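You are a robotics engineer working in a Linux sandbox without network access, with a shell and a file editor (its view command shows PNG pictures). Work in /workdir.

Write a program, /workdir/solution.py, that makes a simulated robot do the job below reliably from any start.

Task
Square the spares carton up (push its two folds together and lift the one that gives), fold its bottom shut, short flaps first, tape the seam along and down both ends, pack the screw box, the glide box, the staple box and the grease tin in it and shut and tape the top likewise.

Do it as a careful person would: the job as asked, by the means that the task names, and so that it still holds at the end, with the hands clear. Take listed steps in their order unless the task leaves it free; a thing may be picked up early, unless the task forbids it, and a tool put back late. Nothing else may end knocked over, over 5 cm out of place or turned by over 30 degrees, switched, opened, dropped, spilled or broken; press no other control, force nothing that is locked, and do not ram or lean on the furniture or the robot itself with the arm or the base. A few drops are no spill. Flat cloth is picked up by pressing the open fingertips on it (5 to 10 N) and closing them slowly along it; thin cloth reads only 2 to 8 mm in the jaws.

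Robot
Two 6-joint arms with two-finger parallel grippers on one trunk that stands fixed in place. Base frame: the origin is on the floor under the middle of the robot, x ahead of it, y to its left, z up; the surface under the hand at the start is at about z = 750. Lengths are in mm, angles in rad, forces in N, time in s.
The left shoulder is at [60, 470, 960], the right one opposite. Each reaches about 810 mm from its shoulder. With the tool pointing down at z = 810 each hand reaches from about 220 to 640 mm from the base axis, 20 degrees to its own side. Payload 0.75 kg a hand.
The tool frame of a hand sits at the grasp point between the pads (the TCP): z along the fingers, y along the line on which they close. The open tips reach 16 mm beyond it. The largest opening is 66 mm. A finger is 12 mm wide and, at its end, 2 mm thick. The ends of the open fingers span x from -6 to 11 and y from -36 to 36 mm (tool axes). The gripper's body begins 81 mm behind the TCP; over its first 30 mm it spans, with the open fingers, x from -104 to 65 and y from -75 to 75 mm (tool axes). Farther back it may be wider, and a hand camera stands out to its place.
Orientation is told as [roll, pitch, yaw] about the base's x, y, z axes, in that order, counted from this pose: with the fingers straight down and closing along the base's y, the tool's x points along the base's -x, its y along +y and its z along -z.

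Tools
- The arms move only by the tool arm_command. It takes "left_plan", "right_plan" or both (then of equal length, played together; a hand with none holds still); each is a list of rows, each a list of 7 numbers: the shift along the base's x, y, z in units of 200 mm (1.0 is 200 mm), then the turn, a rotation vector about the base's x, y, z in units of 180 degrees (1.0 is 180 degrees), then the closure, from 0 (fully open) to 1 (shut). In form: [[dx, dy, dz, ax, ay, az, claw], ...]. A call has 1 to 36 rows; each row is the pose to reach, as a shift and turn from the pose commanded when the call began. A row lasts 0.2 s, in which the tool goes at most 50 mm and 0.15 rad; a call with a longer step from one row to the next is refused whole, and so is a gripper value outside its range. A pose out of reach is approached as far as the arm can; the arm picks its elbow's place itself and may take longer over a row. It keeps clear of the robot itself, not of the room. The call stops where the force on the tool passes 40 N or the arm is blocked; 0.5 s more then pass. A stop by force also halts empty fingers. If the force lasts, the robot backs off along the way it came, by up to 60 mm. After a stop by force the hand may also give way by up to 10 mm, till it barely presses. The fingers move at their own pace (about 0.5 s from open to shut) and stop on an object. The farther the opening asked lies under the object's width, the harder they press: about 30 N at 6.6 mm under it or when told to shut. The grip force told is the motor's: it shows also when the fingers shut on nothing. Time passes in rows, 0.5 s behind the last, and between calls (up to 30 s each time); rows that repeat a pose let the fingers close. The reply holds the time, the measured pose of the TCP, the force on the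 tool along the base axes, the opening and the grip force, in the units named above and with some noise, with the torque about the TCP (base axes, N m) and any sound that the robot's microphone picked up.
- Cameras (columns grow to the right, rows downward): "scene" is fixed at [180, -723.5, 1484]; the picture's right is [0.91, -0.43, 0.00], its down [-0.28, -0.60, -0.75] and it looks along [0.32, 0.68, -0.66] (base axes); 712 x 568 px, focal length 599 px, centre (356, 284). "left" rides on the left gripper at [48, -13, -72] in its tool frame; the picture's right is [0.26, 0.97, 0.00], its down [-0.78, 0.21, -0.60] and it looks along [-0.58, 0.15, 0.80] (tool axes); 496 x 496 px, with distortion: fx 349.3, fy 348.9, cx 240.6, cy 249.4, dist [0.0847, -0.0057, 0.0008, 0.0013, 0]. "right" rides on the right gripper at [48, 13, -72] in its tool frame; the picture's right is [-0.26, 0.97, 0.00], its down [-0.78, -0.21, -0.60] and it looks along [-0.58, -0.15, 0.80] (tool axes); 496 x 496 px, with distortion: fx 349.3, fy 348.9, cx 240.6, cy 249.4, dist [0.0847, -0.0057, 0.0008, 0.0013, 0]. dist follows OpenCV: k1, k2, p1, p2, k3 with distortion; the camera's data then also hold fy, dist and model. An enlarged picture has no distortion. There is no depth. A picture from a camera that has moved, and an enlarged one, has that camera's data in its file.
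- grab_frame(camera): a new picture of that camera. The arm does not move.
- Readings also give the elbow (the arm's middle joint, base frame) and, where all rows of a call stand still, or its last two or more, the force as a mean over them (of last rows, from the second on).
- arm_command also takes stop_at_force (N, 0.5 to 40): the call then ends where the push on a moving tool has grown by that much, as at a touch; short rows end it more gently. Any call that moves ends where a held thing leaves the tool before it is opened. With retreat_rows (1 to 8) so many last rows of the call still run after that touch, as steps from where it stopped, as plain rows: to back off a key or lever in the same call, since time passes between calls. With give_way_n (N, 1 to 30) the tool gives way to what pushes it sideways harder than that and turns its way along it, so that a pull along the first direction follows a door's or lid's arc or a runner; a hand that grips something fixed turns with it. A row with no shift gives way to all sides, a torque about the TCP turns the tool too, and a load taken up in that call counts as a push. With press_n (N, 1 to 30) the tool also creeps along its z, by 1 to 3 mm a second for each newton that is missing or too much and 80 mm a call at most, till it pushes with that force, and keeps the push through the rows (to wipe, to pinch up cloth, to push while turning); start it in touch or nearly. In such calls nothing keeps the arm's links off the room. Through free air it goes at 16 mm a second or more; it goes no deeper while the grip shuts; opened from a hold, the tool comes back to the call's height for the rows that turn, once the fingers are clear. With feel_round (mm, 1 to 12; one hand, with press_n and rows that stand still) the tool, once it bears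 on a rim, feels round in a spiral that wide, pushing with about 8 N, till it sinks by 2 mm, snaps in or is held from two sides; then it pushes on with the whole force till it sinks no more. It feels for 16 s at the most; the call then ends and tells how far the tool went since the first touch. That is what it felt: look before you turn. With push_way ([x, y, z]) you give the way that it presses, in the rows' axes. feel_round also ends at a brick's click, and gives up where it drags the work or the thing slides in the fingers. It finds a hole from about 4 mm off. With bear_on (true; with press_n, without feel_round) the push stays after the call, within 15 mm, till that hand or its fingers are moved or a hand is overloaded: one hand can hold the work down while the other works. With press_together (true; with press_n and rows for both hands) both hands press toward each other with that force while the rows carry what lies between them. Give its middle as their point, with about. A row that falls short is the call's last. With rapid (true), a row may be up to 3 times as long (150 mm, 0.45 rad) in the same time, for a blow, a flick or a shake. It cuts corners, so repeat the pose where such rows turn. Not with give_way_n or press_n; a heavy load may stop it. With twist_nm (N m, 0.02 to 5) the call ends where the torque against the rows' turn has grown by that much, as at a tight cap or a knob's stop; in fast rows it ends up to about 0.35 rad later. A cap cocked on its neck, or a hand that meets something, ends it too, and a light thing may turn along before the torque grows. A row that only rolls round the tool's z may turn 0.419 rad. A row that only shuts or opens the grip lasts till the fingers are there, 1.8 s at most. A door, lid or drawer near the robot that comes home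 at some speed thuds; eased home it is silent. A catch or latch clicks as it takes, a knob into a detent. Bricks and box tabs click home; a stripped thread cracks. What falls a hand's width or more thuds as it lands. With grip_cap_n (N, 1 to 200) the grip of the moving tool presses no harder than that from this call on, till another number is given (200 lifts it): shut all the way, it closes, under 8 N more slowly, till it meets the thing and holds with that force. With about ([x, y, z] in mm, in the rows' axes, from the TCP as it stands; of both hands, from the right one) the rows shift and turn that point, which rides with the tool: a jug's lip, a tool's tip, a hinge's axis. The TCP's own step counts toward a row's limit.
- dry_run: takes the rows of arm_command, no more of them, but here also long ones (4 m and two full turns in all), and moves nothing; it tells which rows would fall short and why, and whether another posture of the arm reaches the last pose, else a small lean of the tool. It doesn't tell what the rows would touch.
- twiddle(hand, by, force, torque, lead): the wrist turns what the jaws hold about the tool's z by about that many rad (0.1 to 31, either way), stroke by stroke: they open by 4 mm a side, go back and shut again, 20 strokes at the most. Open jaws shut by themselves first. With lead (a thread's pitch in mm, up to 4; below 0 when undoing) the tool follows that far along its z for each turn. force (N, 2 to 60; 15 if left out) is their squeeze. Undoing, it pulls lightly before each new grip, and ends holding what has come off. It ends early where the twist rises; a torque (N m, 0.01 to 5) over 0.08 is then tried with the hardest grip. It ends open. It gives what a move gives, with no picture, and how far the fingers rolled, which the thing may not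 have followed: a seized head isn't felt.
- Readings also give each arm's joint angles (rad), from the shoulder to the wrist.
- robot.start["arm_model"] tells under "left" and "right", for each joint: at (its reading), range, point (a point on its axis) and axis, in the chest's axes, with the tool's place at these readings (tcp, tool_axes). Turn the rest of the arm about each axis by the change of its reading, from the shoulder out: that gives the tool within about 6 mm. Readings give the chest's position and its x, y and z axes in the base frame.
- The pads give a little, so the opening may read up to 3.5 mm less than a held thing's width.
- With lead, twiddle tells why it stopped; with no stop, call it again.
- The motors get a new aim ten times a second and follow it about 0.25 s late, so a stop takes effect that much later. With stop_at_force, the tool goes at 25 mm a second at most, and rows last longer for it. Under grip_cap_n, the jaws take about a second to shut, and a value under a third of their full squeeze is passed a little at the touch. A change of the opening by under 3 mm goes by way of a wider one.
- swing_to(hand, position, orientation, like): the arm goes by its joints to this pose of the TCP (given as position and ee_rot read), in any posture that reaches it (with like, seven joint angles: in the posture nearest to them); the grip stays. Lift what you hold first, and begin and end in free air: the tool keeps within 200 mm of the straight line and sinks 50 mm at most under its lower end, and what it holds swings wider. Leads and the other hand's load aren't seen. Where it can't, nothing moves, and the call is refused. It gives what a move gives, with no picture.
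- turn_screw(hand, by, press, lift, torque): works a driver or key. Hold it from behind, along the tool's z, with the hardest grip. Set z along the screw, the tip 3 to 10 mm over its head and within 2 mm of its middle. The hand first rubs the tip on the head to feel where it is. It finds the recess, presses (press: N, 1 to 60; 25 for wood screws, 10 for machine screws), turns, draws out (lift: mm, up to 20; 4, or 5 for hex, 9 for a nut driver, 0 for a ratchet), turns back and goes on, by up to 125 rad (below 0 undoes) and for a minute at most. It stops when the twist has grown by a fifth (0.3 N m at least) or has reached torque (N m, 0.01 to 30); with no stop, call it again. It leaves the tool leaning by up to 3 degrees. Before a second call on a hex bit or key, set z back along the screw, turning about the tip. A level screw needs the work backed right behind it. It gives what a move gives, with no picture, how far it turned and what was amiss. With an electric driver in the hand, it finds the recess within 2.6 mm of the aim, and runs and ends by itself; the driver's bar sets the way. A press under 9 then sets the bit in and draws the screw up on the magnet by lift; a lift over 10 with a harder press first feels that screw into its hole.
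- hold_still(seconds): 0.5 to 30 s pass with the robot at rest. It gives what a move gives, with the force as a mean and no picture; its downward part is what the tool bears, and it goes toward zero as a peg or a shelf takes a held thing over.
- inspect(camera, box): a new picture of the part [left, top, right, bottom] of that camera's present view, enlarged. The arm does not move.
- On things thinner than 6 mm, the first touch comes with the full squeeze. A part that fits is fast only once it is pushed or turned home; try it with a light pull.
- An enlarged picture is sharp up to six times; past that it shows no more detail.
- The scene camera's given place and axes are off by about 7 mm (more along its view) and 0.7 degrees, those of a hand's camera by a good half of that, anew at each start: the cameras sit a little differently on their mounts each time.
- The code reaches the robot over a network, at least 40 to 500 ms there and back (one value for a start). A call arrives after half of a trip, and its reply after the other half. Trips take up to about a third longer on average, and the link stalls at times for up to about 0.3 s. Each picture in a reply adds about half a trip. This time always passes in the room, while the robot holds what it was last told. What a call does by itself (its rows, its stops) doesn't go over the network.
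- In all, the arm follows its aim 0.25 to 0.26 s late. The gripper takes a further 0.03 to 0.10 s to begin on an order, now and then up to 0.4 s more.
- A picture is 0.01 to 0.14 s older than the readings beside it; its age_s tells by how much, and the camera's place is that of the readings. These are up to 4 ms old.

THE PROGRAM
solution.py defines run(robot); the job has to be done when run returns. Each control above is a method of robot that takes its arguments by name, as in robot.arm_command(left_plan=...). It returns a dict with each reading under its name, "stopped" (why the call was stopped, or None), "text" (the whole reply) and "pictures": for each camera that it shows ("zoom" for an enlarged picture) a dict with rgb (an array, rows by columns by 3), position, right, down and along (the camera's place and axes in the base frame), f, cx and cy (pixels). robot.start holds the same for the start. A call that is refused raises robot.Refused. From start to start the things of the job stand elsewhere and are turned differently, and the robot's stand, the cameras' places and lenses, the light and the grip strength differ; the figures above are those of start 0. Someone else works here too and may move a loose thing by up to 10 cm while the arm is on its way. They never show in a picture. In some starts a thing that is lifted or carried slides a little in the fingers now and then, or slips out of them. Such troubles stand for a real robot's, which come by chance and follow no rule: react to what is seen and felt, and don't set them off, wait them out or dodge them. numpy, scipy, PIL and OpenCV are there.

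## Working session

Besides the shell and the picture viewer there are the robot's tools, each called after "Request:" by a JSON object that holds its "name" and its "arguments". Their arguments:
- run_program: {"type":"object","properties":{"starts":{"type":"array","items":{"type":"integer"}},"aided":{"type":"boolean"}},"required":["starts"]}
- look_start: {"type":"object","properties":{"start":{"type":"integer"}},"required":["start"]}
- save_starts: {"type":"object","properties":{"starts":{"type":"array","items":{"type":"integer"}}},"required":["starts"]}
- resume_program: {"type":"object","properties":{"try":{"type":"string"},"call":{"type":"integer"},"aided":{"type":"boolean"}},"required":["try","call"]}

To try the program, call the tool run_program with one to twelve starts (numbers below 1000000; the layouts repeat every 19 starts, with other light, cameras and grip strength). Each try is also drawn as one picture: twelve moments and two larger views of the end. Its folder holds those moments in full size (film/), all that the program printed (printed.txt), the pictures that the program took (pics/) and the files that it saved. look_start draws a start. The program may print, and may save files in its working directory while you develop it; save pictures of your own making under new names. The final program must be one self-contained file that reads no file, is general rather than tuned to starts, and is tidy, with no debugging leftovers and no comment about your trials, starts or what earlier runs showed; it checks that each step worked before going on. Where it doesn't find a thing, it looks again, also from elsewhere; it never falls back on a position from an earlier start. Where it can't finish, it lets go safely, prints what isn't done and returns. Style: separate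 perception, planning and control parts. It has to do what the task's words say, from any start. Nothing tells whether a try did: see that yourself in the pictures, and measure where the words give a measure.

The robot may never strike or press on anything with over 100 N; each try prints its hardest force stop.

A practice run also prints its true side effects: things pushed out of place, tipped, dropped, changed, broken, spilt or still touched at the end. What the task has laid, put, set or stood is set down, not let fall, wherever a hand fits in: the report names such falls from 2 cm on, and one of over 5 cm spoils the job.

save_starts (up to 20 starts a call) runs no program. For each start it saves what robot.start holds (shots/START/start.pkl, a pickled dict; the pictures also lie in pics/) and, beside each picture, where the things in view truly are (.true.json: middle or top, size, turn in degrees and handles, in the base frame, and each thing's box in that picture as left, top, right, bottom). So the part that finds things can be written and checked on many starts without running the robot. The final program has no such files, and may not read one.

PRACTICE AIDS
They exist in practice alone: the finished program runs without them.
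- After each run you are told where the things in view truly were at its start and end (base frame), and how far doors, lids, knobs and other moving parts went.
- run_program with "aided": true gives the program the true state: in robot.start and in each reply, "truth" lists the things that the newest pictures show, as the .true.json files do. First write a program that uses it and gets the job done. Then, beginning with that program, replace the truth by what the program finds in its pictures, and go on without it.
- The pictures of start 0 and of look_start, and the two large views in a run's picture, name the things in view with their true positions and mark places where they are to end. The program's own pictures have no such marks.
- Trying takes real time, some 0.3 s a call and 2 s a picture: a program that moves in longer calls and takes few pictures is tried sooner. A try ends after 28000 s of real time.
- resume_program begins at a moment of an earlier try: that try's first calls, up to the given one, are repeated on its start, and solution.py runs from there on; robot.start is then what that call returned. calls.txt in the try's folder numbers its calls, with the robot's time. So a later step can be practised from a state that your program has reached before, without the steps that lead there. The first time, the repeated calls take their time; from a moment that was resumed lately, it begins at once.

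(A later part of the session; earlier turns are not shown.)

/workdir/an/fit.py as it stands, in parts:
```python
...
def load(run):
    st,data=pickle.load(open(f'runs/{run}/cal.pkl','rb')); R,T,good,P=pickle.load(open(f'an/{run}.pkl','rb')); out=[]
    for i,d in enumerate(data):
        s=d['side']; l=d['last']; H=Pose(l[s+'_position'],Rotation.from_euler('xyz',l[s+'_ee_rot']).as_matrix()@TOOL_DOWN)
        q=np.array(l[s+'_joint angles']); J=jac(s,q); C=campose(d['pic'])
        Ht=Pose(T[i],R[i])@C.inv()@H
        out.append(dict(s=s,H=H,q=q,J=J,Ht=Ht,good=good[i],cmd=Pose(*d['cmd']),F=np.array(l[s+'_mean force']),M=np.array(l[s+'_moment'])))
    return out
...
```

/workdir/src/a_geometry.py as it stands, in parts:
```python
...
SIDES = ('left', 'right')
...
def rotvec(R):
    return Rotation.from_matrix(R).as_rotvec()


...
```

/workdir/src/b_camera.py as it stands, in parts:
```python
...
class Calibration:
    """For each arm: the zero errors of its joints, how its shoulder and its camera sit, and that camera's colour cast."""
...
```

```bash
cd /workdir && cat src/j_job.py; cat dev/spy.py | head -150; cat b.sh t.sh
```

```text
# ======================================================================================
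# The job
# ======================================================================================

class Job:
    """Each step is tried until a fresh look shows it done."""

    TRIES = 6

    def __init__(self, robot):
        self.arms = Arms(robot)
        self.eyes, self.troubles = Eyes(self.arms), (Trouble, robot.Refused)
        self.carton = self.bench = self.gun = self.gun_home = self.held = None
        self.hoped, self.items, self.packed, self.hold, self.cover, self.strips = [], {}, [], GUN_HOLD, 0, 0

    def steps(self):
        """For each step: its name, what it takes, and what shows that it is done."""
        placed = (self.place, lambda: self.bench.is_work_place(self.carton.pose))
        folded = (self.in_place(self.fold), lambda: self.carton.flaps[2:].min() > 33)
        taped = (self.in_place(self.tape), lambda: self.cover > (0.8 if self.strips < 2 else 0.5))
        put_back = ('put the tape gun back', self.put_gun_back, self.gun_is_back)
        return [('find the things', self.take_stock, lambda: self.gun and len(self.items) == len(ITEMS)),
                ('square the carton up', self.square_up, lambda: 74 < self.carton.corner < 104),
                ('stand it bottom up', self.roll, lambda: not self.carton.lying),
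                ('place it for folding', *placed),
                ('fold the bottom shut', *folded),
                ('tape the bottom', *taped),
                put_back,
                ('lay it on its side', self.roll, lambda: self.carton.lying),
                ('stand it upright', self.roll, lambda: not self.carton.lying),
                ('place it for packing', *placed),
                ('open its flaps wide', self.in_place(self.splay), lambda: self.carton.flaps[2:].max() < -11),
                *((f'pack the {name}', self.in_place(lambda _, name=name: self.pack(name)), lambda name=name: name in self.packed) for name in STACKS),
                ('fold the top shut', *folded),
                ('tape the top', *taped),
                put_back]

    def in_place(self, work):
        """This work, unless the carton has first to be brought back to where the hands can do it."""
        return lambda count: (work if self.bench.is_work_place(self.carton.pose, 1.6) else self.place)(count)

    def run(self):
        steps = self.steps()
        while steps and self.attempt(*steps[0]):
            steps.pop(0)
        self.let_go()
        print('Not done: ' + ', '.join(step[0] for step in steps) if steps else 'The carton is packed, shut and taped.')

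    def attempt(self, name, work, is_done):
        fresh = True
        for count in itertools.count():
            try:
                if not fresh:
                    self.see_carton()
                done = is_done()
                if done or count >= self.TRIES:
                    return done
                work(count)
                self.see_carton()
                fresh = True
            except self.troubles as trouble:
                print(f'Trouble on try {count + 1} to {name}: {trouble}')
                self.let_go()
                fresh = self.carton is None
                if count >= self.TRIES:
                    return False

    @property
    def height(self):
        """Where the free air begins."""
        return max([STAND_TOP + 60] + [carton.top + 25 for carton in [self.carton, *self.hoped] if carton])

    def obstacles(self, but=None):
        return [*self.bench.behind, self.gun, *(item for name, item in self.items.items() if name != but and name not in self.packed)]

    def let_go(self):
        """Sets down what is held, and draws the hands back."""
        arms = self.arms
        for count in range(4):
            try:
                empty = [side for side in SIDES if not len(arms.load[side]) or arms.opening(side) < 12]
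                arms.load.update(dict.fromkeys(empty, NOTHING))
                backs = [arms.pose(side) @ Pose(-25 * (side in empty) * Z) + vec(-15 * count, 0, 0) for side in SIDES]
                arms.move(*([within_reach(side, back + rise * Z, 590) for rise in (8, 30)] for side, back in zip(SIDES, backs)),
                          claw=dict.fromkeys(empty, 0), step=15, grip_cap_n=200)
                for side in set(SIDES) - set(empty):
                    if self.held:
                        self.leave_on_stand(side, *self.held)
                    else:
                        put_gun(arms, self.height, self.gun_home, self.hold)
                return arms.park(self.height)
            except self.troubles as trouble:
                print(f'Trouble in letting go: {trouble}')

    def see_carton(self):
        self.carton = self.eyes.find([*self.hoped, self.carton], self.height, 430, 52, left=0, right=50)
        self.hoped = []
        self.cover = min(tape_cover(self.carton, self.eyes.pictures)) if self.carton.flaps.min() > 80 else 0

    def see_item(self, guess, side):
        self.items[guess.name] = self.eyes.find([guess], self.height, 270, 68, **{side: 0})
        return self.items[guess.name]

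    def take_stock(self, count):
        """Calibrates the arms, and finds the carton, the items and the gun."""
        arms, eyes = self.arms, self.eyes
        for side in SIDES:
            arms.swing(side, SURVEY[0])
        pictures = eyes.survey(self.height - 20, 0.06 * count * (-1) ** count)
        flat = discover(Carton(0, 0, -90, True, False, 2), pictures)
        if not flat or arms.calibration.doubt > 4:
            raise Trouble('the flat carton was not found')
        for _ in range(2):
            arms.calibration.anchor(flat, pictures)
            flat = refine(flat.opened(2), pictures)
        self.carton, self.bench = flat, Bench(flat.opened(90).pose)
        for side, shapes in (('left', [Item(name, 0, 0, TABLE + 3.5) for name in ITEMS]), ('right', [Gun(0, 0, TABLE, 0, 0)])):
            for off in (330, 420, 250):
                pictures += eyes.views(self.height, flat.pose @ vec(END[side] * off - 60, 0, 20), 400, 62, **{side: 0})
                found = {shape.name: discover(shape, pictures) for shape in shapes}
                if all(found.values()):
                    break
            self.gun = found.pop(Gun.name, self.gun)
            self.items.update({name: item for name, item in found.items() if item})

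    def square_up(self, count):
        folds, corner = Folds(self.carton, self.bench.free_x, self.obstacles()), self.carton.corner
        self.hoped = [self.carton.opened(angle) for angle in (85, 65, 45, 20)]
        if corner < 12:
            hands = meet_folds(self.arms, STAND_TOP + 40, folds, (0, -1.2, 1.2)[count % 3])
            self.hoped = [self.carton.opened(90).moved(folds.goal).opened(angle) for angle in (85, 65, 45, 20, 2)]
            lift_fold(self.arms, folds, *hands)
        else:
            meet_corners(self.arms, self.height, folds, corner)
        overbend(self.arms, folds, 30 if corner < 12 else min(corner, 74))

    def roll(self, _):
        rolled = self.carton.rolled()
        way = Carrying(self.carton, self.bench.resting_places(rolled.pose.p[2]), self.obstacles(), self.bench.rolling)
        height, self.hoped = self.height, [rolled.moved(way.goal), self.carton.moved(way.goal)]
        carry(self.arms, height, way)

    def place(self, _):
        goal = self.bench.work_place(self.carton.pose.p[2])
        self.hoped = [self.carton.moved(goal)]
        if self.carton.lower_shut or self.carton.flaps[:2].min() > 70:
            slide(self.arms, self.height, self.carton.pose, goal)
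        else:
            carry(self.arms, self.height, Carrying(self.carton, [goal], self.obstacles()))

    def splay(self, count):
        self.hoped = [self.carton.with_flaps(0, 0, -19, -19)]
        splay_long_flaps(self.arms, self.height, self.carton, 40 + 4 * count)

    def fold(self, _):
        """The long flaps follow only once the short ones are seen to be in."""
        packed, long = bool(self.packed), self.carton.flaps[2:]
        shorts_first, self.strips, self.gun_home = long.max() < 15, 0, None
        if shorts_first:
            height, self.hoped = self.height, [self.carton.with_flaps(90, 90, *long)]
            fold_short_flaps(self.arms, height, self.carton.pose, packed)
            self.carton = self.eyes.find(self.hoped, height, 430, 52, **({'right': 30} if packed else {'left': 0, 'right': 30}))
            if min(short_flap_angle(self.carton, side, self.eyes.pictures) for side in SIDES[packed:]) < 74:
                raise Trouble('a short flap has not stayed in')
        self.hoped = [self.carton.with_flaps(70 if packed else 88, 88, 47, 47)]
        fold_long_flaps(self.arms, self.height, self.carton, packed and shorts_first)

    def see_gun(self):
        self.gun = self.eyes.find([self.gun], self.height, 360, 66, right=0)
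        return gun_to_take(self.gun.frame, self.arms.calibration)

    def fetch_gun(self):
        self.arms.travel(self.height, right=self.see_gun() @ gun_grip(8) + 55 * Z, hold=1)
        frame = gun_to_take(self.eyes.confirm(self.gun, 'right').frame, self.arms.calibration)
        self.held, self.hold, self.gun_home = None, GUN_HOLD, self.gun_home or frame
        take_gun(self.arms, frame)

    def gun_is_back(self):
        middles = [frame @ Pose(GUN_POINTS.mean(0)) for frame in (self.see_gun(), self.gun_home)]
        return np.all(np.less(middles[0].gap(middles[1]), (30, 0.25)))

    def put_gun_back(self, _):
        self.fetch_gun()
        put_gun(self.arms, self.height, self.gun_home, self.hold)

    def tape(self, _):
        arms, eyes = self.arms, self.eyes
        self.fetch_gun()
        strip = Strip(self.carton.pose, self.hold)
        arms.travel(self.height, right=strip.hand(*strip.ABOVE), hold=1)
        strip.hold = self.hold = eyes.hold_on_gun(self.height)
        self.carton = eyes.find([self.carton], self.height, 400, 52, left=0)
        if self.carton.pose.gap(strip.box)[0] > 8:
            raise Trouble('the carton has been moved')
        arms.travel(self.height, right=strip.hand(*strip.NEAR[0]))
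        self.hoped = [self.carton.with_flaps(90, 90, 90, 90)]
        lay_strip(arms, self.height, strip)
        self.strips += 1
        arms.move(arms.pose('left') + 100 * Z, arms.pose('right') + 130 * Z)
        arms.move(arms.command('left') + vec(-30, 130, 70), strip.hand(*strip.ABOVE), claw={'left': 0})
        put_gun(arms, self.height, self.gun_home, self.hold)

    def take(self, side, item, hold):
        self.arms.travel(self.height, **{side: item.pose @ hold + 45 * Z}, hold=1)
        item = self.eyes.confirm(item, side)
        self.held = item.name, hold
        take_item(self.arms, side, item, hold)

    def leave_on_stand(self, side, name, hold):
        hand = on_stand(name, side).pose @ hold
        self.arms.travel(self.height, **{side: hand + 50 * Z})
        self.items[name] = on_stand(name, 'right')
        set_down(self.arms, side, hand, hand + 30 * Z)
        release(self.arms, side, hand + 60 * Z, hand + vec(100, -250 * END[side], 160))

    def pack(self, name):
        """The left hand brings the item to the stand between the arms, and the right one from there into the carton."""
        arms, box = self.arms, self.carton.pose
        if is_inside(self.items[name], box) and is_inside(self.see_item(self.items[name], 'right'), box):
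            return self.packed.append(name)
        if self.items[name].state[2] < STAND_TOP - 30:
            item, hold = pick(self.see_item(self.items[name], 'left'), self.obstacles(but=name))
            self.take('left', item, hold)
            self.leave_on_stand('left', name, hold)
        item, goal = self.see_item(self.items[name], 'right'), in_carton(name, box)
        item.state[3] = -90 + wrap(item.state[3] + 90, 180) * (not item.round)
        hold = item_grip(item, STACKS[name][2])
        self.take('right', item, hold)
        hand, room = goal.pose @ hold, 14 * box.R[:, 0]
        above = lifted(hand + room, self.height, arms.load['right'])
        arms.travel(self.height, right=above)
        if set_down(arms, 'right', hand, above.toward(hand + room, 0.4), hand + room + 35 * Z) > 14:
            raise Trouble(f'the {name} has caught on something')
        release(arms, 'right', hand + 30 * Z, above)
        self.items[name] = goal
        self.items[name] = self.eyes.confirm(goal, 'right')
        self.packed.append(name)


def run(robot):
    Job(robot).run()
import traceback, time as _time
def _st(s):
    return '%s [%s] m=%.2f d=%.1f' % (s.name, r0(s.state), s.match, s.doubt) + (' %s%s' % ('L' if s.lying else 'S', 'c' if s.lower_shut else 'o') if isinstance(s, Carton) else '')
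def _true(s):
    T = {t['name'].replace('spares carton ', ''): t for t in Ear.last.get('truth', [])} if hasattr(Ear, 'last') else {}
    T = {**TRUTH, **T}
    try:
        if isinstance(s, Carton):
            l, r = (vec(*T[n]['centre']) for n in ('left wall', 'right wall'))
            return ' | true %s yaw %.0f' % (r0((l + r) / 2), bearing(r - l)) + ' ' + ' '.join('%s%.0f' % (''.join(w[0] for w in n.split()), t['now']) for n, t in T.items() if 'now' in t and abs(t['now']) > 2.5 and ('flap' in n or n == 'left wall'))
        if isinstance(s, Item):
            t = T[s.name]; return ' | true %s yaw %.0f' % (r0(t['centre']), t['yaw'] + 90 * (t['size'][1] > t['size'][0]))
        if isinstance(s, Gun):
            g = T['red tape gun']; return ' | true %s yaw %.1f' % (r0((level(*g['centre'], g['yaw']) @ Pose((141.5, -50.5, 0)) @ Gun.ROLL)), g['yaw'])
    except KeyError: pass
    return ''
def _wrap(owner, name, after=None, before=None):
    get, put = ((lambda: owner[name]), (lambda f: owner.__setitem__(name, f))) if isinstance(owner, dict) else ((lambda: getattr(owner, name)), (lambda f: setattr(owner, name, f)))
    f = get()
    def g(*a, **k):
        if before: before(*a, **k)
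        out = f(*a, **k)
        if after: after(out, *a, **k)
        return out
    put(g)
G = globals()
def _now(): return 't=%.0f c=%d' % (Ear.A.last['t'], Ear.calls)
SNAP = True
def _snap(tag):
    if SNAP: last = Ear.last; scene(tag); Ear.last = last
_wrap(G, 'recognise', lambda out, g, p: log('    see', _st(out) + _true(out) if out else 'NOTHING ' + _st(g[0]), _now()))
_wrap(G, 'discover', lambda out, g, p: log('    disc', _st(out) + _true(out) if out else 'NOTHING ' + g.name))
_wrap(Eyes, 'confirm', lambda out, *a: log('    conf', _st(out) + _true(out), _now()))
_wrap(Eyes, 'hold_on_gun', lambda out, *a: log('    hold', r1(out.p), r1(np.degrees(rotvec((out @ GUN_HOLD.inv()).R))), _now()))
_wrap(Eyes, 'survey', lambda out, e, *a: log('    survey doubt %.1f' % e.arms.calibration.doubt, _now()))
_wrap(G, 'tape_cover', lambda out, *a: log('    cover', np.round(out, 2).tolist()))
for _n in ('lift_fold', 'overbend', 'carry', 'slide', 'splay_long_flaps', 'fold_short_flaps', 'fold_long_flaps', 'take_gun', 'lay_strip', 'put_gun', 'set_down'):
    _wrap(G, _n, lambda out, *a, _n=_n, **k: (log('   ', _n, 'done', '' if out is None else r1(out), r1(list(a[1].floor.values())) if _n == 'lift_fold' else '', _now()), _snap(_n)))
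def _attempt(self, name, work, is_done, _f=Job.attempt):
    def work2(count):
        log('==', name, count, _now())
        try: work(count)
        except self.troubles as e:
            log('   TROUBLE', repr(e)[:150], _now(), '@', ' < '.join('%s:%d' % (f.name, f.lineno) for f in traceback.extract_tb(e.__traceback__)[::-1] if f.name not in ('g', 'work2', '_take_reply', 'call'))[:150]); note(self.arms, '    '); _snap('trouble'); raise
    return _f(self, name, work2, is_done)
Job.attempt = _attempt
def run(robot):
    job = Job(Ear(robot)); Ear.A = job.arms; Ear.job = job
    try:
        if 'main' not in G and 'STEPS' in G: steps = job.steps()[:STEPS]; job.steps = lambda: list(steps)
        main(job) if 'main' in G else job.run()
    except Exception:
        log(traceback.format_exc()[-1500:])
    log('END', _now())
_wrap(G, 'short_flap_angle', lambda out, c, side, p: log('    short', side, out))
WATCH = {}
import sys as _sys
def _watch(out, arms, *a, **k):
    f = _sys._getframe(); names = []
    while f: names.append(f.f_code.co_name); f = f.f_back
    hit = next((n for n in names if n in WATCH and n != 'parts'), None)
    if hit and 'travel' not in names:
        K = Ear.job.carton.pose; s = '      %s' % _now()
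        for h in SIDES:
            s += ' | %s e=%s F=%s o=%.0f' % (r0(K.inv() @ (arms.pose(h) @ vec(3, 0, 16))), r0((arms.pose(h).p - arms.command(h).p) @ K.R), r0(force(arms, h) @ K.R), arms.opening(h))
        if WATCH[hit]:
            _snap('w_' + hit); s += ' || ' + ' '.join('%s%.0f(%s)' % (''.join(w[0] for w in n.split()), t.get('now', 0), r0(K.inv() @ vec(*t['centre']))) for n, t in TRUTH.items() if n in WATCH.get('parts', ()))
        log(s)
_wrap(Arms, 'move', _watch)
def _pack(o):
    if isinstance(o, (Shape, Pose, Bench, SimpleNamespace, Calibration)): return ('@', type(o).__name__, _pack(vars(o)))
    if isinstance(o, dict): return {k: _pack(v) for k, v in o.items()}
    if isinstance(o, (list, tuple)): return type(o)(_pack(v) for v in o)
    return o
def _unpack(o):
    if isinstance(o, tuple) and len(o) == 3 and isinstance(o[0], str) and o[0] == '@':
        x = G[o[1]].__new__(G[o[1]]); vars(x).update(_unpack(o[2])); return x
    if isinstance(o, dict): return {k: _unpack(v) for k, v in o.items()}
    if isinstance(o, (list, tuple)): return type(o)(_unpack(v) for v in o)
    return o
def _save(job, name, *a):
    st = {'step': name, 'job': _pack({k: v for k, v in vars(job).items() if k not in ('arms', 'eyes', 'troubles', 'steps')}),
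          'arms': _pack({k: v for k, v in vars(job.arms).items() if k != 'robot' and k != 'last'}), 'last': {k: v for k, v in job.arms.last.items() if k not in ('pictures', 'truth')}, 'truth': dict(TRUTH)}
    pickle.dump(st, open('state_%d.pkl' % Ear.calls, 'wb'))
_wrap(Job, 'attempt', before=_save)
def resume(job, blob, call):
    import base64, zlib
    st = pickle.loads(zlib.decompress(base64.b85decode(blob))); Ear.calls = call
    vars(job).update(_unpack(st['job'])); vars(job.arms).update(_unpack(st['arms'])); job.arms.last = st['last']; TRUTH.update(st['truth'])
    steps = job.steps(); steps = steps[[s[0] for s in steps].index(st['step']):]
    steps = steps[:G.get('STEPS', 99)]; job.steps = lambda: list(steps)
    job.arms.astray = set(getattr(job.arms, 'astray', ()))
    job.run()
Job.TRIES = 3
def true_gun(G0):
    from scipy.optimize import least_squares
    g = TRUTH['red tape gun']
    def make(x): return Pose(G0.p + x[:3], spin(x[3:] / 100) @ G0.R)
    def res(x):
        T = make(x); yaw = math.radians(g['yaw'])
        return np.r_[T @ vec(-141.5, 50.5, 0) - g['centre'], T @ vec(-234.5, 33, 0) - g['handles'][0], math.degrees(math.acos(T.R[2, 2])) - g['tilt'],
                     57 * (T.R[1, 0] * math.cos(yaw) - T.R[0, 0] * math.sin(yaw)), x[3:] * .03]
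    return make(least_squares(res, np.zeros(6)).x)
def _tlog(out, S, point, hand):
    if not G.get('TLOG'): return
    if TLOG > 1: Ear.E.grab_frame(camera='left'); Ear.E.grab_frame(camera='right')
    _snap('tape'); l, r = (vec(*TRUTH[n]['centre']) for n in ('left wall', 'right wall')); K = level(*(l + r) / 2, bearing(r - l))
    B = hand @ S.hold.inv(); T = K.inv() @ true_gun(B); top = vec(0, 0, 51.5); z = T.R[:, 2]; want = S.bearing(*point) @ S.hold.inv()
    pickle.dump((Ear.calls, point, _pack(S.box), _pack(S.hold), _pack(K), _pack(T), _pack(hand)), open('tlog.pkl', 'ab'))
    log('     want', r0(S.box.inv() @ want.p - top), 'read', r0(S.box.inv() @ B.p - top), 'TRUE', r0(T.p - top), 'lean %.0f y%.0f t%.0f' % (math.degrees(math.atan2(-T.R[0, 0], -T.R[2, 0])), math.degrees(math.asin(z[0])), math.degrees(math.asin(z[2]))),
        'slip', r0(np.degrees(rotvec(B.R.T @ K.R @ T.R))), 'box', r0(S.box.inv() @ K.p), '%.1f' % (K.yaw - S.box.yaw), 'L', r0(force(Ear.A, 'left') @ K.R))
_wrap(Strip, 'steer', _tlog)
#!/bin/bash
cd /workdir; cat src/*.py dev/dbg.py "$@" > solution.py; python3 -m py_compile solution.py
#!/bin/bash
cd /workdir; ./s.sh $1 | sed 's/\[[-0-9]*,[-0-9]*,7[45][0-9],/[/g' | python3 -c "
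import sys,re
for l in sys.stdin:
    l=l.rstrip()
    if re.search('===|TROUBLE|NOTHING|#|~|Error|UTC',l): print(l[:300])
    elif 'pack gl' in l: print('   ',re.sub(r'pack \S+ c\d+','|',l[l.index('pack gl'):]))
    elif 'cover' in l: print('   ',re.search(r'hold \[.*?\] \[.*?\]',l)[0] if 'hold' in l else '',l[l.index('cover'):][:30])
"
```

```bash
cd /workdir && cat src/*.py > solution.py && python3 -m py_compile solution.py && cp -r src old/src_087 && python3 -m pyflakes solution.py
```

```text
python3.13: No module named pyflakes
```

Request:
{"name": "run_program", "arguments": {"starts": [72,73,74,75,76,77]}}

```text
start 72: the program ran to its end; ended at 1174 s after 544 calls; force stops 0; side effects: none; picture: runs/087_start72/film.png
truly, at the start (base frame, mm): spares carton middle [362.0, -162.0, 752.0], turned -89.0 degrees; screw box middle [354.0, 271.0, 771.0], turned -167.0 degrees; spares carton inside top [320.0, -164.0, 828.0], turned -89.0 degrees; glide box middle [288.0, 149.0, 781.0], turned -167.0 degrees; staple box middle [265.0, 248.0, 768.0], turned -167.0 degrees; grease tin middle [378.0, 170.0, 774.0], turned -167.0 degrees; picking tray middle [321.0, 210.0, 757.0], turned -167.0 degrees; spares carton left bottom flap middle [278.0, -129.0, 758.0], turned to 0.0 degrees (shut 90.0, open 0.0); spares carton front bottom flap middle [276.0, -165.0, 752.0], turned to 0.0 degrees (shut 90.0, open 0.0); spares carton left wall middle [361.0, -127.0, 758.0], turned to 2.0 degrees (shut 90.0, open 0.0); spares carton back bottom flap middle [279.0, -315.0, 761.0], turned to 0.0 degrees (shut 90.0, open 0.0); spares carton back wall middle [366.0, -312.0, 761.0], turned to 178.0 degrees (shut 90.0, open 0.0); spares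 carton left top flap middle [443.0, -125.0, 758.0], turned to 0.0 degrees (shut 90.0, open 0.0); spares carton front top flap middle [448.0, -160.0, 752.0], turned to 0.0 degrees (shut 90.0, open 0.0); spares carton right bottom flap middle [284.0, -350.0, 754.0], turned to -0.0 degrees (shut 90.0, open 0.0); spares carton right wall middle [367.0, -348.0, 754.0], turned to 2.0 degrees (shut 90.0, open 0.0)
truly, at the end (base frame, mm): spares carton middle [386.0, -100.0, 800.0], turned -54.0 degrees; carton leaflet middle [670.0, -260.0, 963.0], turned -90.0 degrees; spares carton right top flap middle [368.0, -208.0, 843.0], turned to 91.2 degrees (shut 90.0, open 0.0)
truly, parts that move: spares carton left bottom flap turns from 90 (shut) to 0 (open) degrees: 0 at the start, 0 to 155.8 on the way, 89.7 at the end; spares carton front bottom flap turns from 90 (shut) to 0 (open) degrees: 0 at the start, 0 to 90.3 on the way, 90 at the end; spares carton left wall turns from 90 (shut) to 0 (open) degrees: 2 at the start, 2 to 135 on the way, 87.4 at the end; spares carton back bottom flap turns from 90 (shut) to 0 (open) degrees: 0 at the start, 0 to 90.3 on the way, 90 at the end; spares carton back wall turns from 90 (shut) to 0 (open) degrees: 178 at the start, 45 to 178 on the way, 92.6 at the end; spares carton left top flap turns from 90 (shut) to 0 (open) degrees: 0 at the start, 0 to 92.1 on the way, 90 at the end; spares carton front top flap turns from 90 (shut) to 0 (open) degrees: 0 at the start, -44.8 to 90.3 on the way, 90.3 at the end; spares carton right bottom flap turns from 90 (shut) to 0 (open) degrees: -0 at the start, -0 to 158.1 on the way, 89.7 at the end
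The carton is packed, shut and taped.

start 73: the program ran to its end; ended at 1135 s after 559 calls; force stops 0; side effects: none; picture: runs/087_start73/film.png
truly, at the start (base frame, mm): spares carton middle [421.0, -57.0, 752.0], turned -90.0 degrees; screw box middle [372.0, 225.0, 771.0], turned 2.0 degrees; spares carton inside top [379.0, -57.0, 828.0], turned -90.0 degrees; glide box middle [460.0, 333.0, 781.0], turned 2.0 degrees; staple box middle [464.0, 231.0, 768.0], turned 2.0 degrees; grease tin middle [368.0, 329.0, 774.0], turned 2.0 degrees; picking tray middle [416.0, 279.0, 757.0], turned 2.0 degrees; cross-head screwdriver middle [666.0, 200.0, 764.0], turned -95.0 degrees; spares carton left bottom flap middle [338.0, -22.0, 758.0], turned to 0.0 degrees (shut 90.0, open 0.0); spares carton front bottom flap middle [335.0, -57.0, 752.0], turned to 0.0 degrees (shut 90.0, open 0.0); spares carton back bottom flap middle [335.0, -207.0, 761.0], turned to 0.0 degrees (shut 90.0, open 0.0); spares carton left wall middle [421.0, -22.0, 758.0], turned to 2.0 degrees (shut 90.0, open 0.0); spares carton back wall middle [421.0, -207.0, 761.0], turned to 178.0 degrees (shut 90.0, open 0.0); screw middle [740.0, 214.0, 766.0], turned 93.0 degrees; screw middle [752.0, 209.0, 766.0], turned -59.0 degrees; screw middle [754.0, 198.0, 767.0], turned 120.0 degrees
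truly, at the end (base frame, mm): spares carton middle [439.0, -99.0, 800.0], turned -54.0 degrees; spares carton back top flap middle [349.0, -172.0, 848.0], turned to 90.1 degrees (shut 90.0, open 0.0); spares carton front top flap middle [408.0, -122.0, 848.0], turned to 90.3 degrees (shut 90.0, open 0.0)
truly, parts that move: spares carton left bottom flap turns from 90 (shut) to 0 (open) degrees: 0 at the start, 0 to 157.5 on the way, 89.7 at the end; spares carton front bottom flap turns from 90 (shut) to 0 (open) degrees: 0 at the start, 0 to 90.3 on the way, 90 at the end; spares carton back bottom flap turns from 90 (shut) to 0 (open) degrees: 0 at the start, 0 to 90.3 on the way, 90 at the end; spares carton left wall turns from 90 (shut) to 0 (open) degrees: 2 at the start, 2 to 135 on the way, 87.5 at the end; spares carton back wall turns from 90 (shut) to 0 (open) degrees: 178 at the start, 45 to 178 on the way, 92.5 at the end; spares carton left top flap turns from 90 (shut) to 0 (open) degrees: 0 at the start, 0 to 92.1 on the way, 90 at the end; spares carton front top flap turns from 90 (shut) to 0 (open) degrees: 0 at the start, -41.3 to 90.3 on the way, 90.3 at the end; spares carton back top flap turns from 90 (shut) to 0 (open) degrees: 0 at the start, -41.5 to 90.3 on the way, 90.1 at the end
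Trouble on try 1 to pack the glide box: stopped in row 4 (left hand): the held thing left the tool; the commanded pose is now the measured one
The carton is packed, shut and taped.

start 74: the program ran to its end; ended at 1184 s after 545 calls; force stops 0; side effects: none; picture: runs/087_start74/film.png
truly, at the start (base frame, mm): spares carton middle [379.0, -100.0, 752.0], turned -90.0 degrees; screw box middle [328.0, 226.0, 771.0], turned -90.0 degrees; spares carton inside top [337.0, -100.0, 828.0], turned -90.0 degrees; glide box middle [432.0, 134.0, 781.0], turned -90.0 degrees; staple box middle [330.0, 134.0, 768.0], turned -90.0 degrees; grease tin middle [432.0, 226.0, 774.0], turned -90.0 degrees; spares carton back bottom flap middle [293.0, -250.0, 761.0], turned to 0.0 degrees (shut 90.0, open 0.0); spares carton front bottom flap middle [293.0, -100.0, 752.0], turned to 0.0 degrees (shut 90.0, open 0.0); spares carton left bottom flap middle [297.0, -65.0, 758.0], turned to 0.0 degrees (shut 90.0, open 0.0); spares carton back wall middle [379.0, -250.0, 761.0], turned to 178.0 degrees (shut 90.0, open 0.0); spares carton left wall middle [379.0, -65.0, 758.0], turned to 2.0 degrees (shut 90.0, open 0.0); spares carton back top flap middle [466.0, -250.0, 761.0], turned to 0.0 degrees (shut 90.0, open 0.0); spares carton front top flap middle [466.0, -100.0, 752.0], turned to 0.0 degrees (shut 90.0, open 0.0); spares carton left top flap middle [462.0, -65.0, 758.0], turned to 0.0 degrees (shut 90.0, open 0.0); picking tray middle [380.0, 180.0, 757.0], turned -90.0 degrees; screw middle [586.0, 24.0, 821.0], turned -90.0 degrees
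truly, at the end (base frame, mm): spares carton middle [399.0, -100.0, 800.0], turned -54.0 degrees; spares carton front top flap middle [368.0, -122.0, 848.0], turned to 90.3 degrees (shut 90.0, open 0.0); spares carton back top flap middle [310.0, -173.0, 848.0], turned to 90.1 degrees (shut 90.0, open 0.0)
truly, parts that move: spares carton back bottom flap turns from 90 (shut) to 0 (open) degrees: 0 at the start, 0 to 90.4 on the way, 90 at the end; spares carton front bottom flap turns from 90 (shut) to 0 (open) degrees: 0 at the start, 0 to 90.3 on the way, 90 at the end; spares carton left bottom flap turns from 90 (shut) to 0 (open) degrees: 0 at the start, 0 to 158.9 on the way, 89.7 at the end; spares carton back wall turns from 90 (shut) to 0 (open) degrees: 178 at the start, 45 to 178 on the way, 92.5 at the end; spares carton left wall turns from 90 (shut) to 0 (open) degrees: 2 at the start, 2 to 135 on the way, 87.5 at the end; spares carton back top flap turns from 90 (shut) to 0 (open) degrees: 0 at the start, -42.3 to 90.3 on the way, 90.1 at the end; spares carton front top flap turns from 90 (shut) to 0 (open) degrees: 0 at the start, -39.8 to 90.3 on the way, 90.3 at the end; spares carton left top flap turns from 90 (shut) to 0 (open) degrees: 0 at the start, 0 to 92.1 on the way, 90 at the end
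The carton is packed, shut and taped.

start 75: the program ran to its end; ended at 1162 s after 543 calls; force stops 0; side effects: none; picture: runs/087_start75/film.png
truly, at the start (base frame, mm): spares carton middle [404.0, -136.0, 752.0], turned -107.0 degrees; screw box middle [449.0, 282.0, 771.0], turned 109.0 degrees; spares carton inside top [363.0, -124.0, 828.0], turned -107.0 degrees; glide box middle [321.0, 334.0, 781.0], turned 109.0 degrees; staple box middle [417.0, 368.0, 768.0], turned 110.0 degrees; picking tray middle [385.0, 308.0, 757.0], turned 109.0 degrees; spares carton left bottom flap middle [336.0, -78.0, 758.0], turned to 0.0 degrees (shut 90.0, open 0.0); spares carton front bottom flap middle [321.0, -110.0, 752.0], turned to 0.0 degrees (shut 90.0, open 0.0); spares carton left wall middle [414.0, -103.0, 758.0], turned to 2.0 degrees (shut 90.0, open 0.0); cross-head screwdriver middle [616.0, 200.0, 764.0], turned -95.0 degrees; spares carton back bottom flap middle [276.0, -253.0, 761.0], turned to 0.0 degrees (shut 90.0, open 0.0); spares carton back wall middle [359.0, -279.0, 761.0], turned to 178.0 degrees (shut 90.0, open 0.0); spares carton left top flap middle [493.0, -128.0, 758.0], turned to 0.0 degrees (shut 90.0, open 0.0); spares carton front top flap middle [486.0, -162.0, 752.0], turned to 0.0 degrees (shut 90.0, open 0.0); spares carton back top flap middle [441.0, -305.0, 761.0], turned to 0.0 degrees (shut 90.0, open 0.0); screw middle [690.0, 214.0, 766.0], turned 93.0 degrees
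truly, at the end (base frame, mm): spares carton middle [420.0, -96.0, 800.0], turned -52.0 degrees; spares carton right top flap middle [406.0, -205.0, 844.0], turned to 90.9 degrees (shut 90.0, open 0.0); spares carton back top flap middle [333.0, -172.0, 848.0], turned to 90.1 degrees (shut 90.0, open 0.0); spares carton front top flap middle [390.0, -119.0, 848.0], turned to 90.3 degrees (shut 90.0, open 0.0)
truly, parts that move: spares carton left bottom flap turns from 90 (shut) to 0 (open) degrees: 0 at the start, 0 to 156.2 on the way, 89.7 at the end; spares carton front bottom flap turns from 90 (shut) to 0 (open) degrees: 0 at the start, 0 to 90.3 on the way, 90 at the end; spares carton left wall turns from 90 (shut) to 0 (open) degrees: 2 at the start, 2 to 135 on the way, 87.4 at the end; spares carton back bottom flap turns from 90 (shut) to 0 (open) degrees: 0 at the start, 0 to 90.4 on the way, 90 at the end; spares carton back wall turns from 90 (shut) to 0 (open) degrees: 178 at the start, 45 to 178 on the way, 92.6 at the end; spares carton left top flap turns from 90 (shut) to 0 (open) degrees: 0 at the start, 0 to 92.1 on the way, 90 at the end; spares carton front top flap turns from 90 (shut) to 0 (open) degrees: 0 at the start, -44.6 to 90.3 on the way, 90.3 at the end; spares carton back top flap turns from 90 (shut) to 0 (open) degrees: 0 at the start, -41.7 to 90.3 on the way, 90.1 at the end
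The carton is packed, shut and taped.

start 76: the program ran to its end; ended at 1189 s after 541 calls; force stops 0; side effects: none; picture: runs/087_start76/film.png
truly, at the start (base frame, mm): spares carton middle [442.0, -150.0, 752.0], turned -101.0 degrees; screw box middle [449.0, 157.0, 771.0], turned 64.0 degrees; spares carton inside top [401.0, -142.0, 828.0], turned -101.0 degrees; glide box middle [397.0, 285.0, 781.0], turned 64.0 degrees; staple box middle [488.0, 240.0, 768.0], turned 64.0 degrees; grease tin middle [356.0, 202.0, 774.0], turned 64.0 degrees; spares carton left bottom flap middle [368.0, -100.0, 758.0], turned to 0.0 degrees (shut 90.0, open 0.0); spares carton front bottom flap middle [357.0, -133.0, 752.0], turned to 0.0 degrees (shut 90.0, open 0.0); picking tray middle [423.0, 221.0, 757.0], turned 64.0 degrees; spares carton left wall middle [449.0, -115.0, 758.0], turned to 2.0 degrees (shut 90.0, open 0.0); spares carton back bottom flap middle [328.0, -281.0, 761.0], turned to 0.0 degrees (shut 90.0, open 0.0); spares carton right bottom flap middle [326.0, -316.0, 754.0], turned to -0.0 degrees (shut 90.0, open 0.0); spares carton back wall middle [413.0, -297.0, 761.0], turned to 178.0 degrees (shut 90.0, open 0.0); spares carton left top flap middle [530.0, -131.0, 758.0], turned to 0.0 degrees (shut 90.0, open 0.0); screw middle [636.0, -26.0, 821.0], turned -90.0 degrees; spares carton right wall middle [406.0, -332.0, 754.0], turned to 2.0 degrees (shut 90.0, open 0.0)
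truly, at the end (base frame, mm): spares carton middle [441.0, -107.0, 800.0], turned -54.0 degrees; spares carton right top flap middle [422.0, -215.0, 843.0], turned to 91.8 degrees (shut 90.0, open 0.0); spares carton back top flap middle [350.0, -179.0, 848.0], turned to 90.1 degrees (shut 90.0, open 0.0); spares carton front top flap middle [410.0, -130.0, 848.0], turned to 90.3 degrees (shut 90.0, open 0.0)
truly, parts that move: spares carton left bottom flap turns from 90 (shut) to 0 (open) degrees: 0 at the start, 0 to 156.3 on the way, 89.7 at the end; spares carton front bottom flap turns from 90 (shut) to 0 (open) degrees: 0 at the start, 0 to 90.3 on the way, 90 at the end; spares carton left wall turns from 90 (shut) to 0 (open) degrees: 2 at the start, 2 to 135 on the way, 88.2 at the end; spares carton back bottom flap turns from 90 (shut) to 0 (open) degrees: 0 at the start, 0 to 90.3 on the way, 90 at the end; spares carton right bottom flap turns from 90 (shut) to 0 (open) degrees: -0 at the start, -0 to 158.4 on the way, 89.7 at the end; spares carton back wall turns from 90 (shut) to 0 (open) degrees: 178 at the start, 45 to 178 on the way, 91.8 at the end; spares carton left top flap turns from 90 (shut) to 0 (open) degrees: 0 at the start, 0 to 92.1 on the way, 90 at the end; spares carton right wall turns from 90 (shut) to 0 (open) degrees: 2 at the start, 2 to 135 on the way, 88.2 at the end
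The carton is packed, shut and taped.

start 77: the program ran to its end; ended at 1098 s after 550 calls; force stops 0; side effects: none; picture: runs/087_start77/film.png
truly, at the start (base frame, mm): spares carton middle [430.0, -150.0, 752.0], turned -90.0 degrees; screw box middle [361.0, 214.0, 771.0], turned -26.0 degrees; spares carton inside top [387.0, -150.0, 828.0], turned -90.0 degrees; glide box middle [489.0, 268.0, 781.0], turned -26.0 degrees; staple box middle [445.0, 176.0, 768.0], turned -26.0 degrees; grease tin middle [406.0, 308.0, 774.0], turned -26.0 degrees; spares carton left bottom flap middle [347.0, -115.0, 758.0], turned to 0.0 degrees (shut 90.0, open 0.0); spares carton front bottom flap middle [343.0, -150.0, 752.0], turned to 0.0 degrees (shut 90.0, open 0.0); spares carton left wall middle [430.0, -115.0, 758.0], turned to 2.0 degrees (shut 90.0, open 0.0); spares carton back bottom flap middle [343.0, -300.0, 761.0], turned to 0.0 degrees (shut 90.0, open 0.0); spares carton left top flap middle [512.0, -115.0, 758.0], turned to 0.0 degrees (shut 90.0, open 0.0); spares carton back wall middle [430.0, -300.0, 761.0], turned to 178.0 degrees (shut 90.0, open 0.0); spares carton front top flap middle [516.0, -150.0, 752.0], turned to 0.0 degrees (shut 90.0, open 0.0); spares carton right bottom flap middle [347.0, -335.0, 754.0], turned to -0.0 degrees (shut 90.0, open 0.0); spares carton right wall middle [430.0, -335.0, 754.0], turned to 2.0 degrees (shut 90.0, open 0.0); picking tray middle [425.0, 241.0, 757.0], turned -26.0 degrees
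truly, at the end (base frame, mm): spares carton middle [446.0, -100.0, 800.0], turned -55.0 degrees; spares carton right top flap middle [426.0, -208.0, 844.0], turned to 90.1 degrees (shut 90.0, open 0.0); spares carton back top flap middle [355.0, -173.0, 848.0], turned to 90.1 degrees (shut 90.0, open 0.0); spares carton front top flap middle [414.0, -122.0, 848.0], turned to 90.3 degrees (shut 90.0, open 0.0)
truly, parts that move: spares carton left bottom flap turns from 90 (shut) to 0 (open) degrees: 0 at the start, 0 to 157.7 on the way, 89.7 at the end; spares carton front bottom flap turns from 90 (shut) to 0 (open) degrees: 0 at the start, 0 to 90.3 on the way, 90 at the end; spares carton left wall turns from 90 (shut) to 0 (open) degrees: 2 at the start, 2 to 135 on the way, 87.5 at the end; spares carton back bottom flap turns from 90 (shut) to 0 (open) degrees: 0 at the start, 0 to 90.3 on the way, 90 at the end; spares carton left top flap turns from 90 (shut) to 0 (open) degrees: 0 at the start, 0 to 92 on the way, 90 at the end; spares carton back wall turns from 90 (shut) to 0 (open) degrees: 178 at the start, 45 to 178 on the way, 92.5 at the end; spares carton front top flap turns from 90 (shut) to 0 (open) degrees: 0 at the start, -42.2 to 90.3 on the way, 90.3 at the end; spares carton right bottom flap turns from 90 (shut) to 0 (open) degrees: -0 at the start, -0 to 156.2 on the way, 89.7 at the end
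The carton is packed, shut and taped.
```

View /workdir/runs/087_start72/film.png

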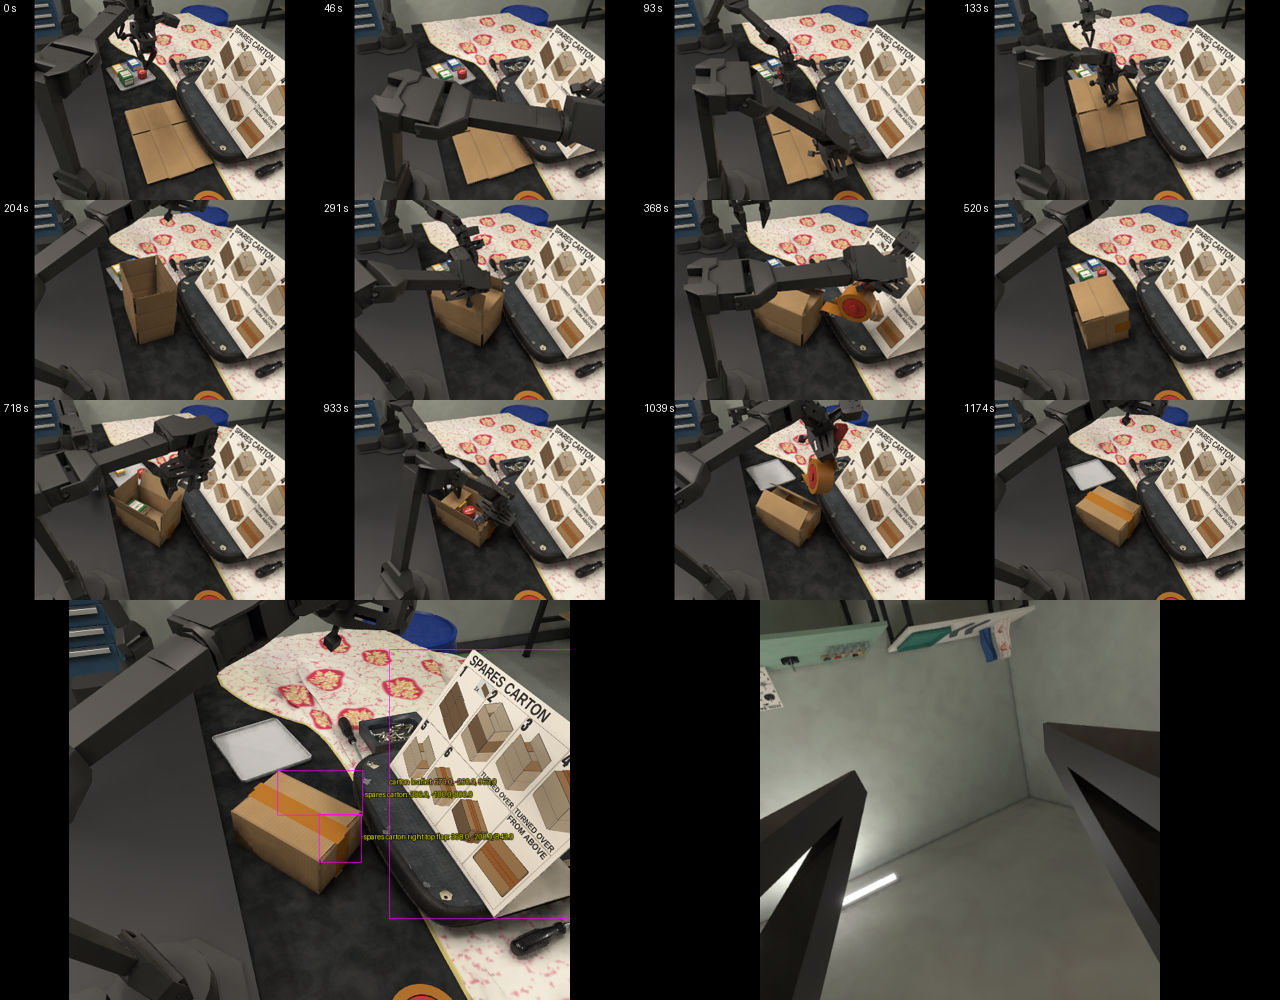

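```bash
cd /workdir && ls runs/087_start72 runs/087_start72/film && ls runs/087_start72/pics | wc -l && ls runs/087_start72/pics | tail -8 && cat an/tapes.py && cat lib.py && tail -5 runs/087_start72/calls.txt | cut -c1-250
```

```text
runs/087_start72:
calls.txt
film
film.png
pics
printed.txt
solution.py

runs/087_start72/film:
00_0s.png
01_46s.png
02_93s.png
03_133s.png
04_204s.png
05_291s.png
06_368s.png
07_520s.png
08_718s.png
09_933s.png
10_1039s.png
11_1174s.png
176
549_left.json
549_left.png
591_left.json
591_left.png
592_right.json
592_right.png
594_right.json
594_right.png
from lib import *
import re
ims=[]
for run in sys.argv[1:]:
    P=pictures(run); L=open(glob.glob(f'/workdir/runs/{run}*/log.txt')[0]).read().split('\n')
    for i,l in enumerate(L):
        if 'cover' in l:
            m=re.search(r"\[([-\d,]+)\] m=\S+ d=\S+ (\w)(\w).*c=(\d+)",L[i-1]); st=list(map(float,m[1].split(','))); c=Carton(0,0,0,False,m[3]=='c').like(st); k=int(m[4])
            Q=[q for q in P if k-4<q.call<=k][-2:]; c=refine(c,Q); row=[]
            def ortho(p,o,u,v,nu,nv):
                g=o+np.arange(nu)[None,:,None]*u+np.arange(nv)[:,None,None]*v
                px=p.project(c.pose@g).astype(np.float32); return cv2.remap(p.rgb,px[...,0],px[...,1],cv2.INTER_CUBIC)
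            row=[ortho(Q[0],vec(-113.5,-80,-55),Y,Z,160,110).transpose(1,0,2)[::-1],ortho(Q[0],vec(-125,80,51.5),X,-Y,250,160),ortho(Q[1],vec(113.5,80,55),-Z,-Y,110,160)]
            im=np.hstack(row); im[80,::6]=0; ims.append(im); print(run,k,l.strip()[:60])
grid(ims,3 if len(ims)>4 else 2,160 if len(ims)>4 else 240)
import os; os.environ['OMP_NUM_THREADS']=os.environ['OPENBLAS_NUM_THREADS']='1'
import glob,pickle,json,time,sys
for f in sorted(glob.glob('/workdir/src/*.py')): exec(compile(open(f).read(),f,'exec'))
np.set_printoptions(precision=2,suppress=True,linewidth=200)
def trace(side, ways, show=True, n=8, flipped=False):
    q0=None; worst=9; fast=0
    for i,(a,b) in enumerate(zip(ways[:1]+ways[:-1],ways)):
        for s in np.linspace(0,1,n+1)[1:]:
            P=a.toward(b,s); q=posture(side,P,flipped)
            if q0 is not None: fast=max(fast,np.abs(q-q0).max())
            q0=q; worst=min(worst,leeway(side,P,flipped))
        if show: print(i,P.p.round(),round(stretch(side,P)),q)
    return round(worst,2),round(fast,2)
def grid(ims,cols,h=None,out='/workdir/view/a.png'):
    h=h or ims[0].shape[0]; ims=[cv2.resize(i,(int(i.shape[1]*h/i.shape[0]),h),interpolation=cv2.INTER_AREA if i.shape[0]>h else cv2.INTER_CUBIC) for i in ims]
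    rows=[np.hstack(ims[i:i+cols]) for i in range(0,len(ims),cols)]; W=max(r.shape[1] for r in rows)
    cv2.imwrite(out,np.vstack([np.pad(r,((0,0),(0,W-r.shape[1]),(0,0))) for r in rows])[:,:,::-1])
def records(run):
    out=[]; fh=open(glob.glob(f'/workdir/runs/{run}*/rec.pkl')[0],'rb')
    while True:
        try: out.append(pickle.load(fh))
        except EOFError: return out
def pictures(run):
    out=[]; R=records(run); C=Calibration(pickle.load(open(glob.glob(f'/workdir/runs/{run}*/start.pkl')[0],'rb'))); C.assume(R[-1][4] if len(R[-1][4])==34 else np.c_[R[-1][4][:24].reshape(2,12),np.zeros((2,5))].ravel()/C.SPREAD)
    last=None
    for i,(name,k,r,sent,err) in enumerate(R):
        if 'left_joint angles' in r: last=r
        for n,p in r.get('pictures',{}).items():
            side=k['camera']
            if side not in SIDES or last is None: continue
            q=posture(side,camera_pose(p)@C.mount[side].inv(),joint_angles(last,side)[4]<0)
            P=Picture({**p,'rgb':cv2.imdecode(p['rgb'],1)},side,q,last[side+'_opening']); P.reply=r; P.cal=C; P.call=i; P.last=last
            P.truth={t['name'].replace('spares carton ', ''): t for t in r.get('truth', [])}; out.append(P)
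    try: C._balance(out[:16])
    except Exception: pass
    C.cast={s:np.nan_to_num(c,nan=1) for s,c in C.cast.items()}
    for P in out: C.place(P)
    return out
def draw(shape,pic,k=1):
    im=cv2.resize(pic.rgb,None,fx=k,fy=k,interpolation=cv2.INTER_CUBIC); im[cv2.resize(pic.clear,None,fx=k,fy=k)<.5]//=2; im[cv2.resize(pic.clear,None,fx=k,fy=k)<.5,2]+=40
    for sh in shape if isinstance(shape,list) else [shape]:
        if sh is None: continue
        parts=sh.parts(); o=Outline(parts,pic)
        if len(o.rows)==0: continue
        g,pl=o.edges(parts,3)
        for p,gg,w in zip(pic.project(o.points(parts)),g,pl): cv2.circle(im,tuple(np.round(((p+.5)*k-.5)*4).astype(int)),5,(0,255,0) if w>.5 and abs(gg)<2.2 else (255,0,255),-1,shift=2)
    return im
def survey_of(run):
    A=pictures(run); C=A[0].cal; f=f'/workdir/an/e_{run}.pkl'
    if os.path.exists(f): C.assume(pickle.load(open(f,'rb')))
    T={}
    for p in A: C.place(p); T.update(p.truth)
    return A,T
def true_item(T,n):
    t=T[n]; return Item(n,*t['centre'][:2],t['foot_top_z'][0],t['yaw']+90*(t['size'][1]>t['size'][0]))
def crop(im,c,r):
    c=np.nan_to_num(c)
    x,y=int(np.clip(c[0]-r,0,im.shape[1]-2*r)),int(np.clip(c[1]-r,0,im.shape[0]-2*r)); return im[y:y+2*r,x:x+2*r]
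540 1162.3 s arm_command
541 1162.6 s grab_frame
542 1164.7 s arm_command
543 1169.1 s arm_command
544 1174.3 s arm_command
```

```bash
cd /workdir && ls runs/087_start72/pics | grep png | tr '\n' ' '; echo; cat runs/087_start72/pics/591_left.json; echo; ls shots | tr '\n' ' '; cat py; cat > /tmp/m.py <<'E'
from lib import *
for f in sorted(glob.glob('runs/086*/start.pkl'))[:4]:
    C=Calibration(pickle.load(open(f,'rb')))
    print([ (C.mount[s].p.round(1), np.degrees(rotvec(C.mount[s].R)).round(2)) for s in SIDES])
E
./py /tmp/m.py
```

```text
000_left.png 000_right.png 000_scene.png 005_left.png 006_right.png 008_left.png 009_right.png 012_left.png 013_right.png 016_left.png 017_right.png 019_left.png 021_right.png 023_left.png 024_right.png 027_left.png 028_right.png 031_left.png 032_right.png 035_left.png 038_right.png 041_left.png 042_right.png 075_left.png 076_right.png 097_left.png 098_right.png 119_left.png 120_right.png 139_left.png 140_right.png 163_left.png 164_right.png 166_right.png 170_right.png 180_left.png 182_left.png 184_left.png 229_left.png 230_right.png 232_right.png 252_left.png 253_right.png 272_left.png 273_right.png 283_left.png 284_right.png 292_left.png 293_right.png 295_left.png 297_left.png 315_right.png 317_right.png 335_right.png 337_left.png 338_right.png 340_left.png 342_left.png 360_right.png 362_right.png 380_right.png 382_left.png 383_right.png 385_left.png 387_left.png 405_right.png 407_right.png 424_right.png 427_left.png 428_right.png 430_left.png 432_left.png 449_right.png 451_right.png 469_right.png 471_left.png 472_right.png 487_right.png 529_left.png 530_right.png 532_right.png 535_right.png 545_left.png 547_left.png 549_left.png 591_left.png 592_right.png 594_right.png 
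{"position": [220.2, 104.3, 1142.0], "right": [0.8103, 0.5537, -0.1919], "down": [0.4968, -0.4752, 0.7263], "along": [0.3109, -0.6838, -0.6601], "f": 349.3, "cx": 240.6, "cy": 249.4, "fy": 348.9, "dist": [0.0847, -0.0057, 0.0008, 0.0013, 0], "model": "radial", "age_s": 0.115}
0 1 10 11 12 13 14 15 16 17 18 2 3 4 5 6 7 8 9 #!/bin/bash
cd /workdir; PYTHONPATH=/workdir:$PYTHONPATH exec python3 "$@"
[(array([ 48.3, -12.9, -71.6]), array([-31.14, -24.01,  72.44])), (array([ 48.4,  12.8, -71.6]), array([-25.61, -33.41, 100.75]))]
[(array([ 48.6, -12.8, -71.6]), array([-31.14, -23.91,  72.47])), (array([ 48.4,  12.8, -71.7]), array([-25.67, -33.3 , 100.87]))]
[(array([ 47.7, -12.7, -71.2]), array([-31.18, -23.98,  72.43])), (array([ 48.3,  12.8, -71.7]), array([-25.67, -33.4 , 100.78]))]
[(array([ 48.5, -13.4, -71.6]), array([-31.2, -23.9,  72.4])), (array([ 48.4,  12.7, -71.9]), array([-25.71, -33.33, 100.78]))]
```

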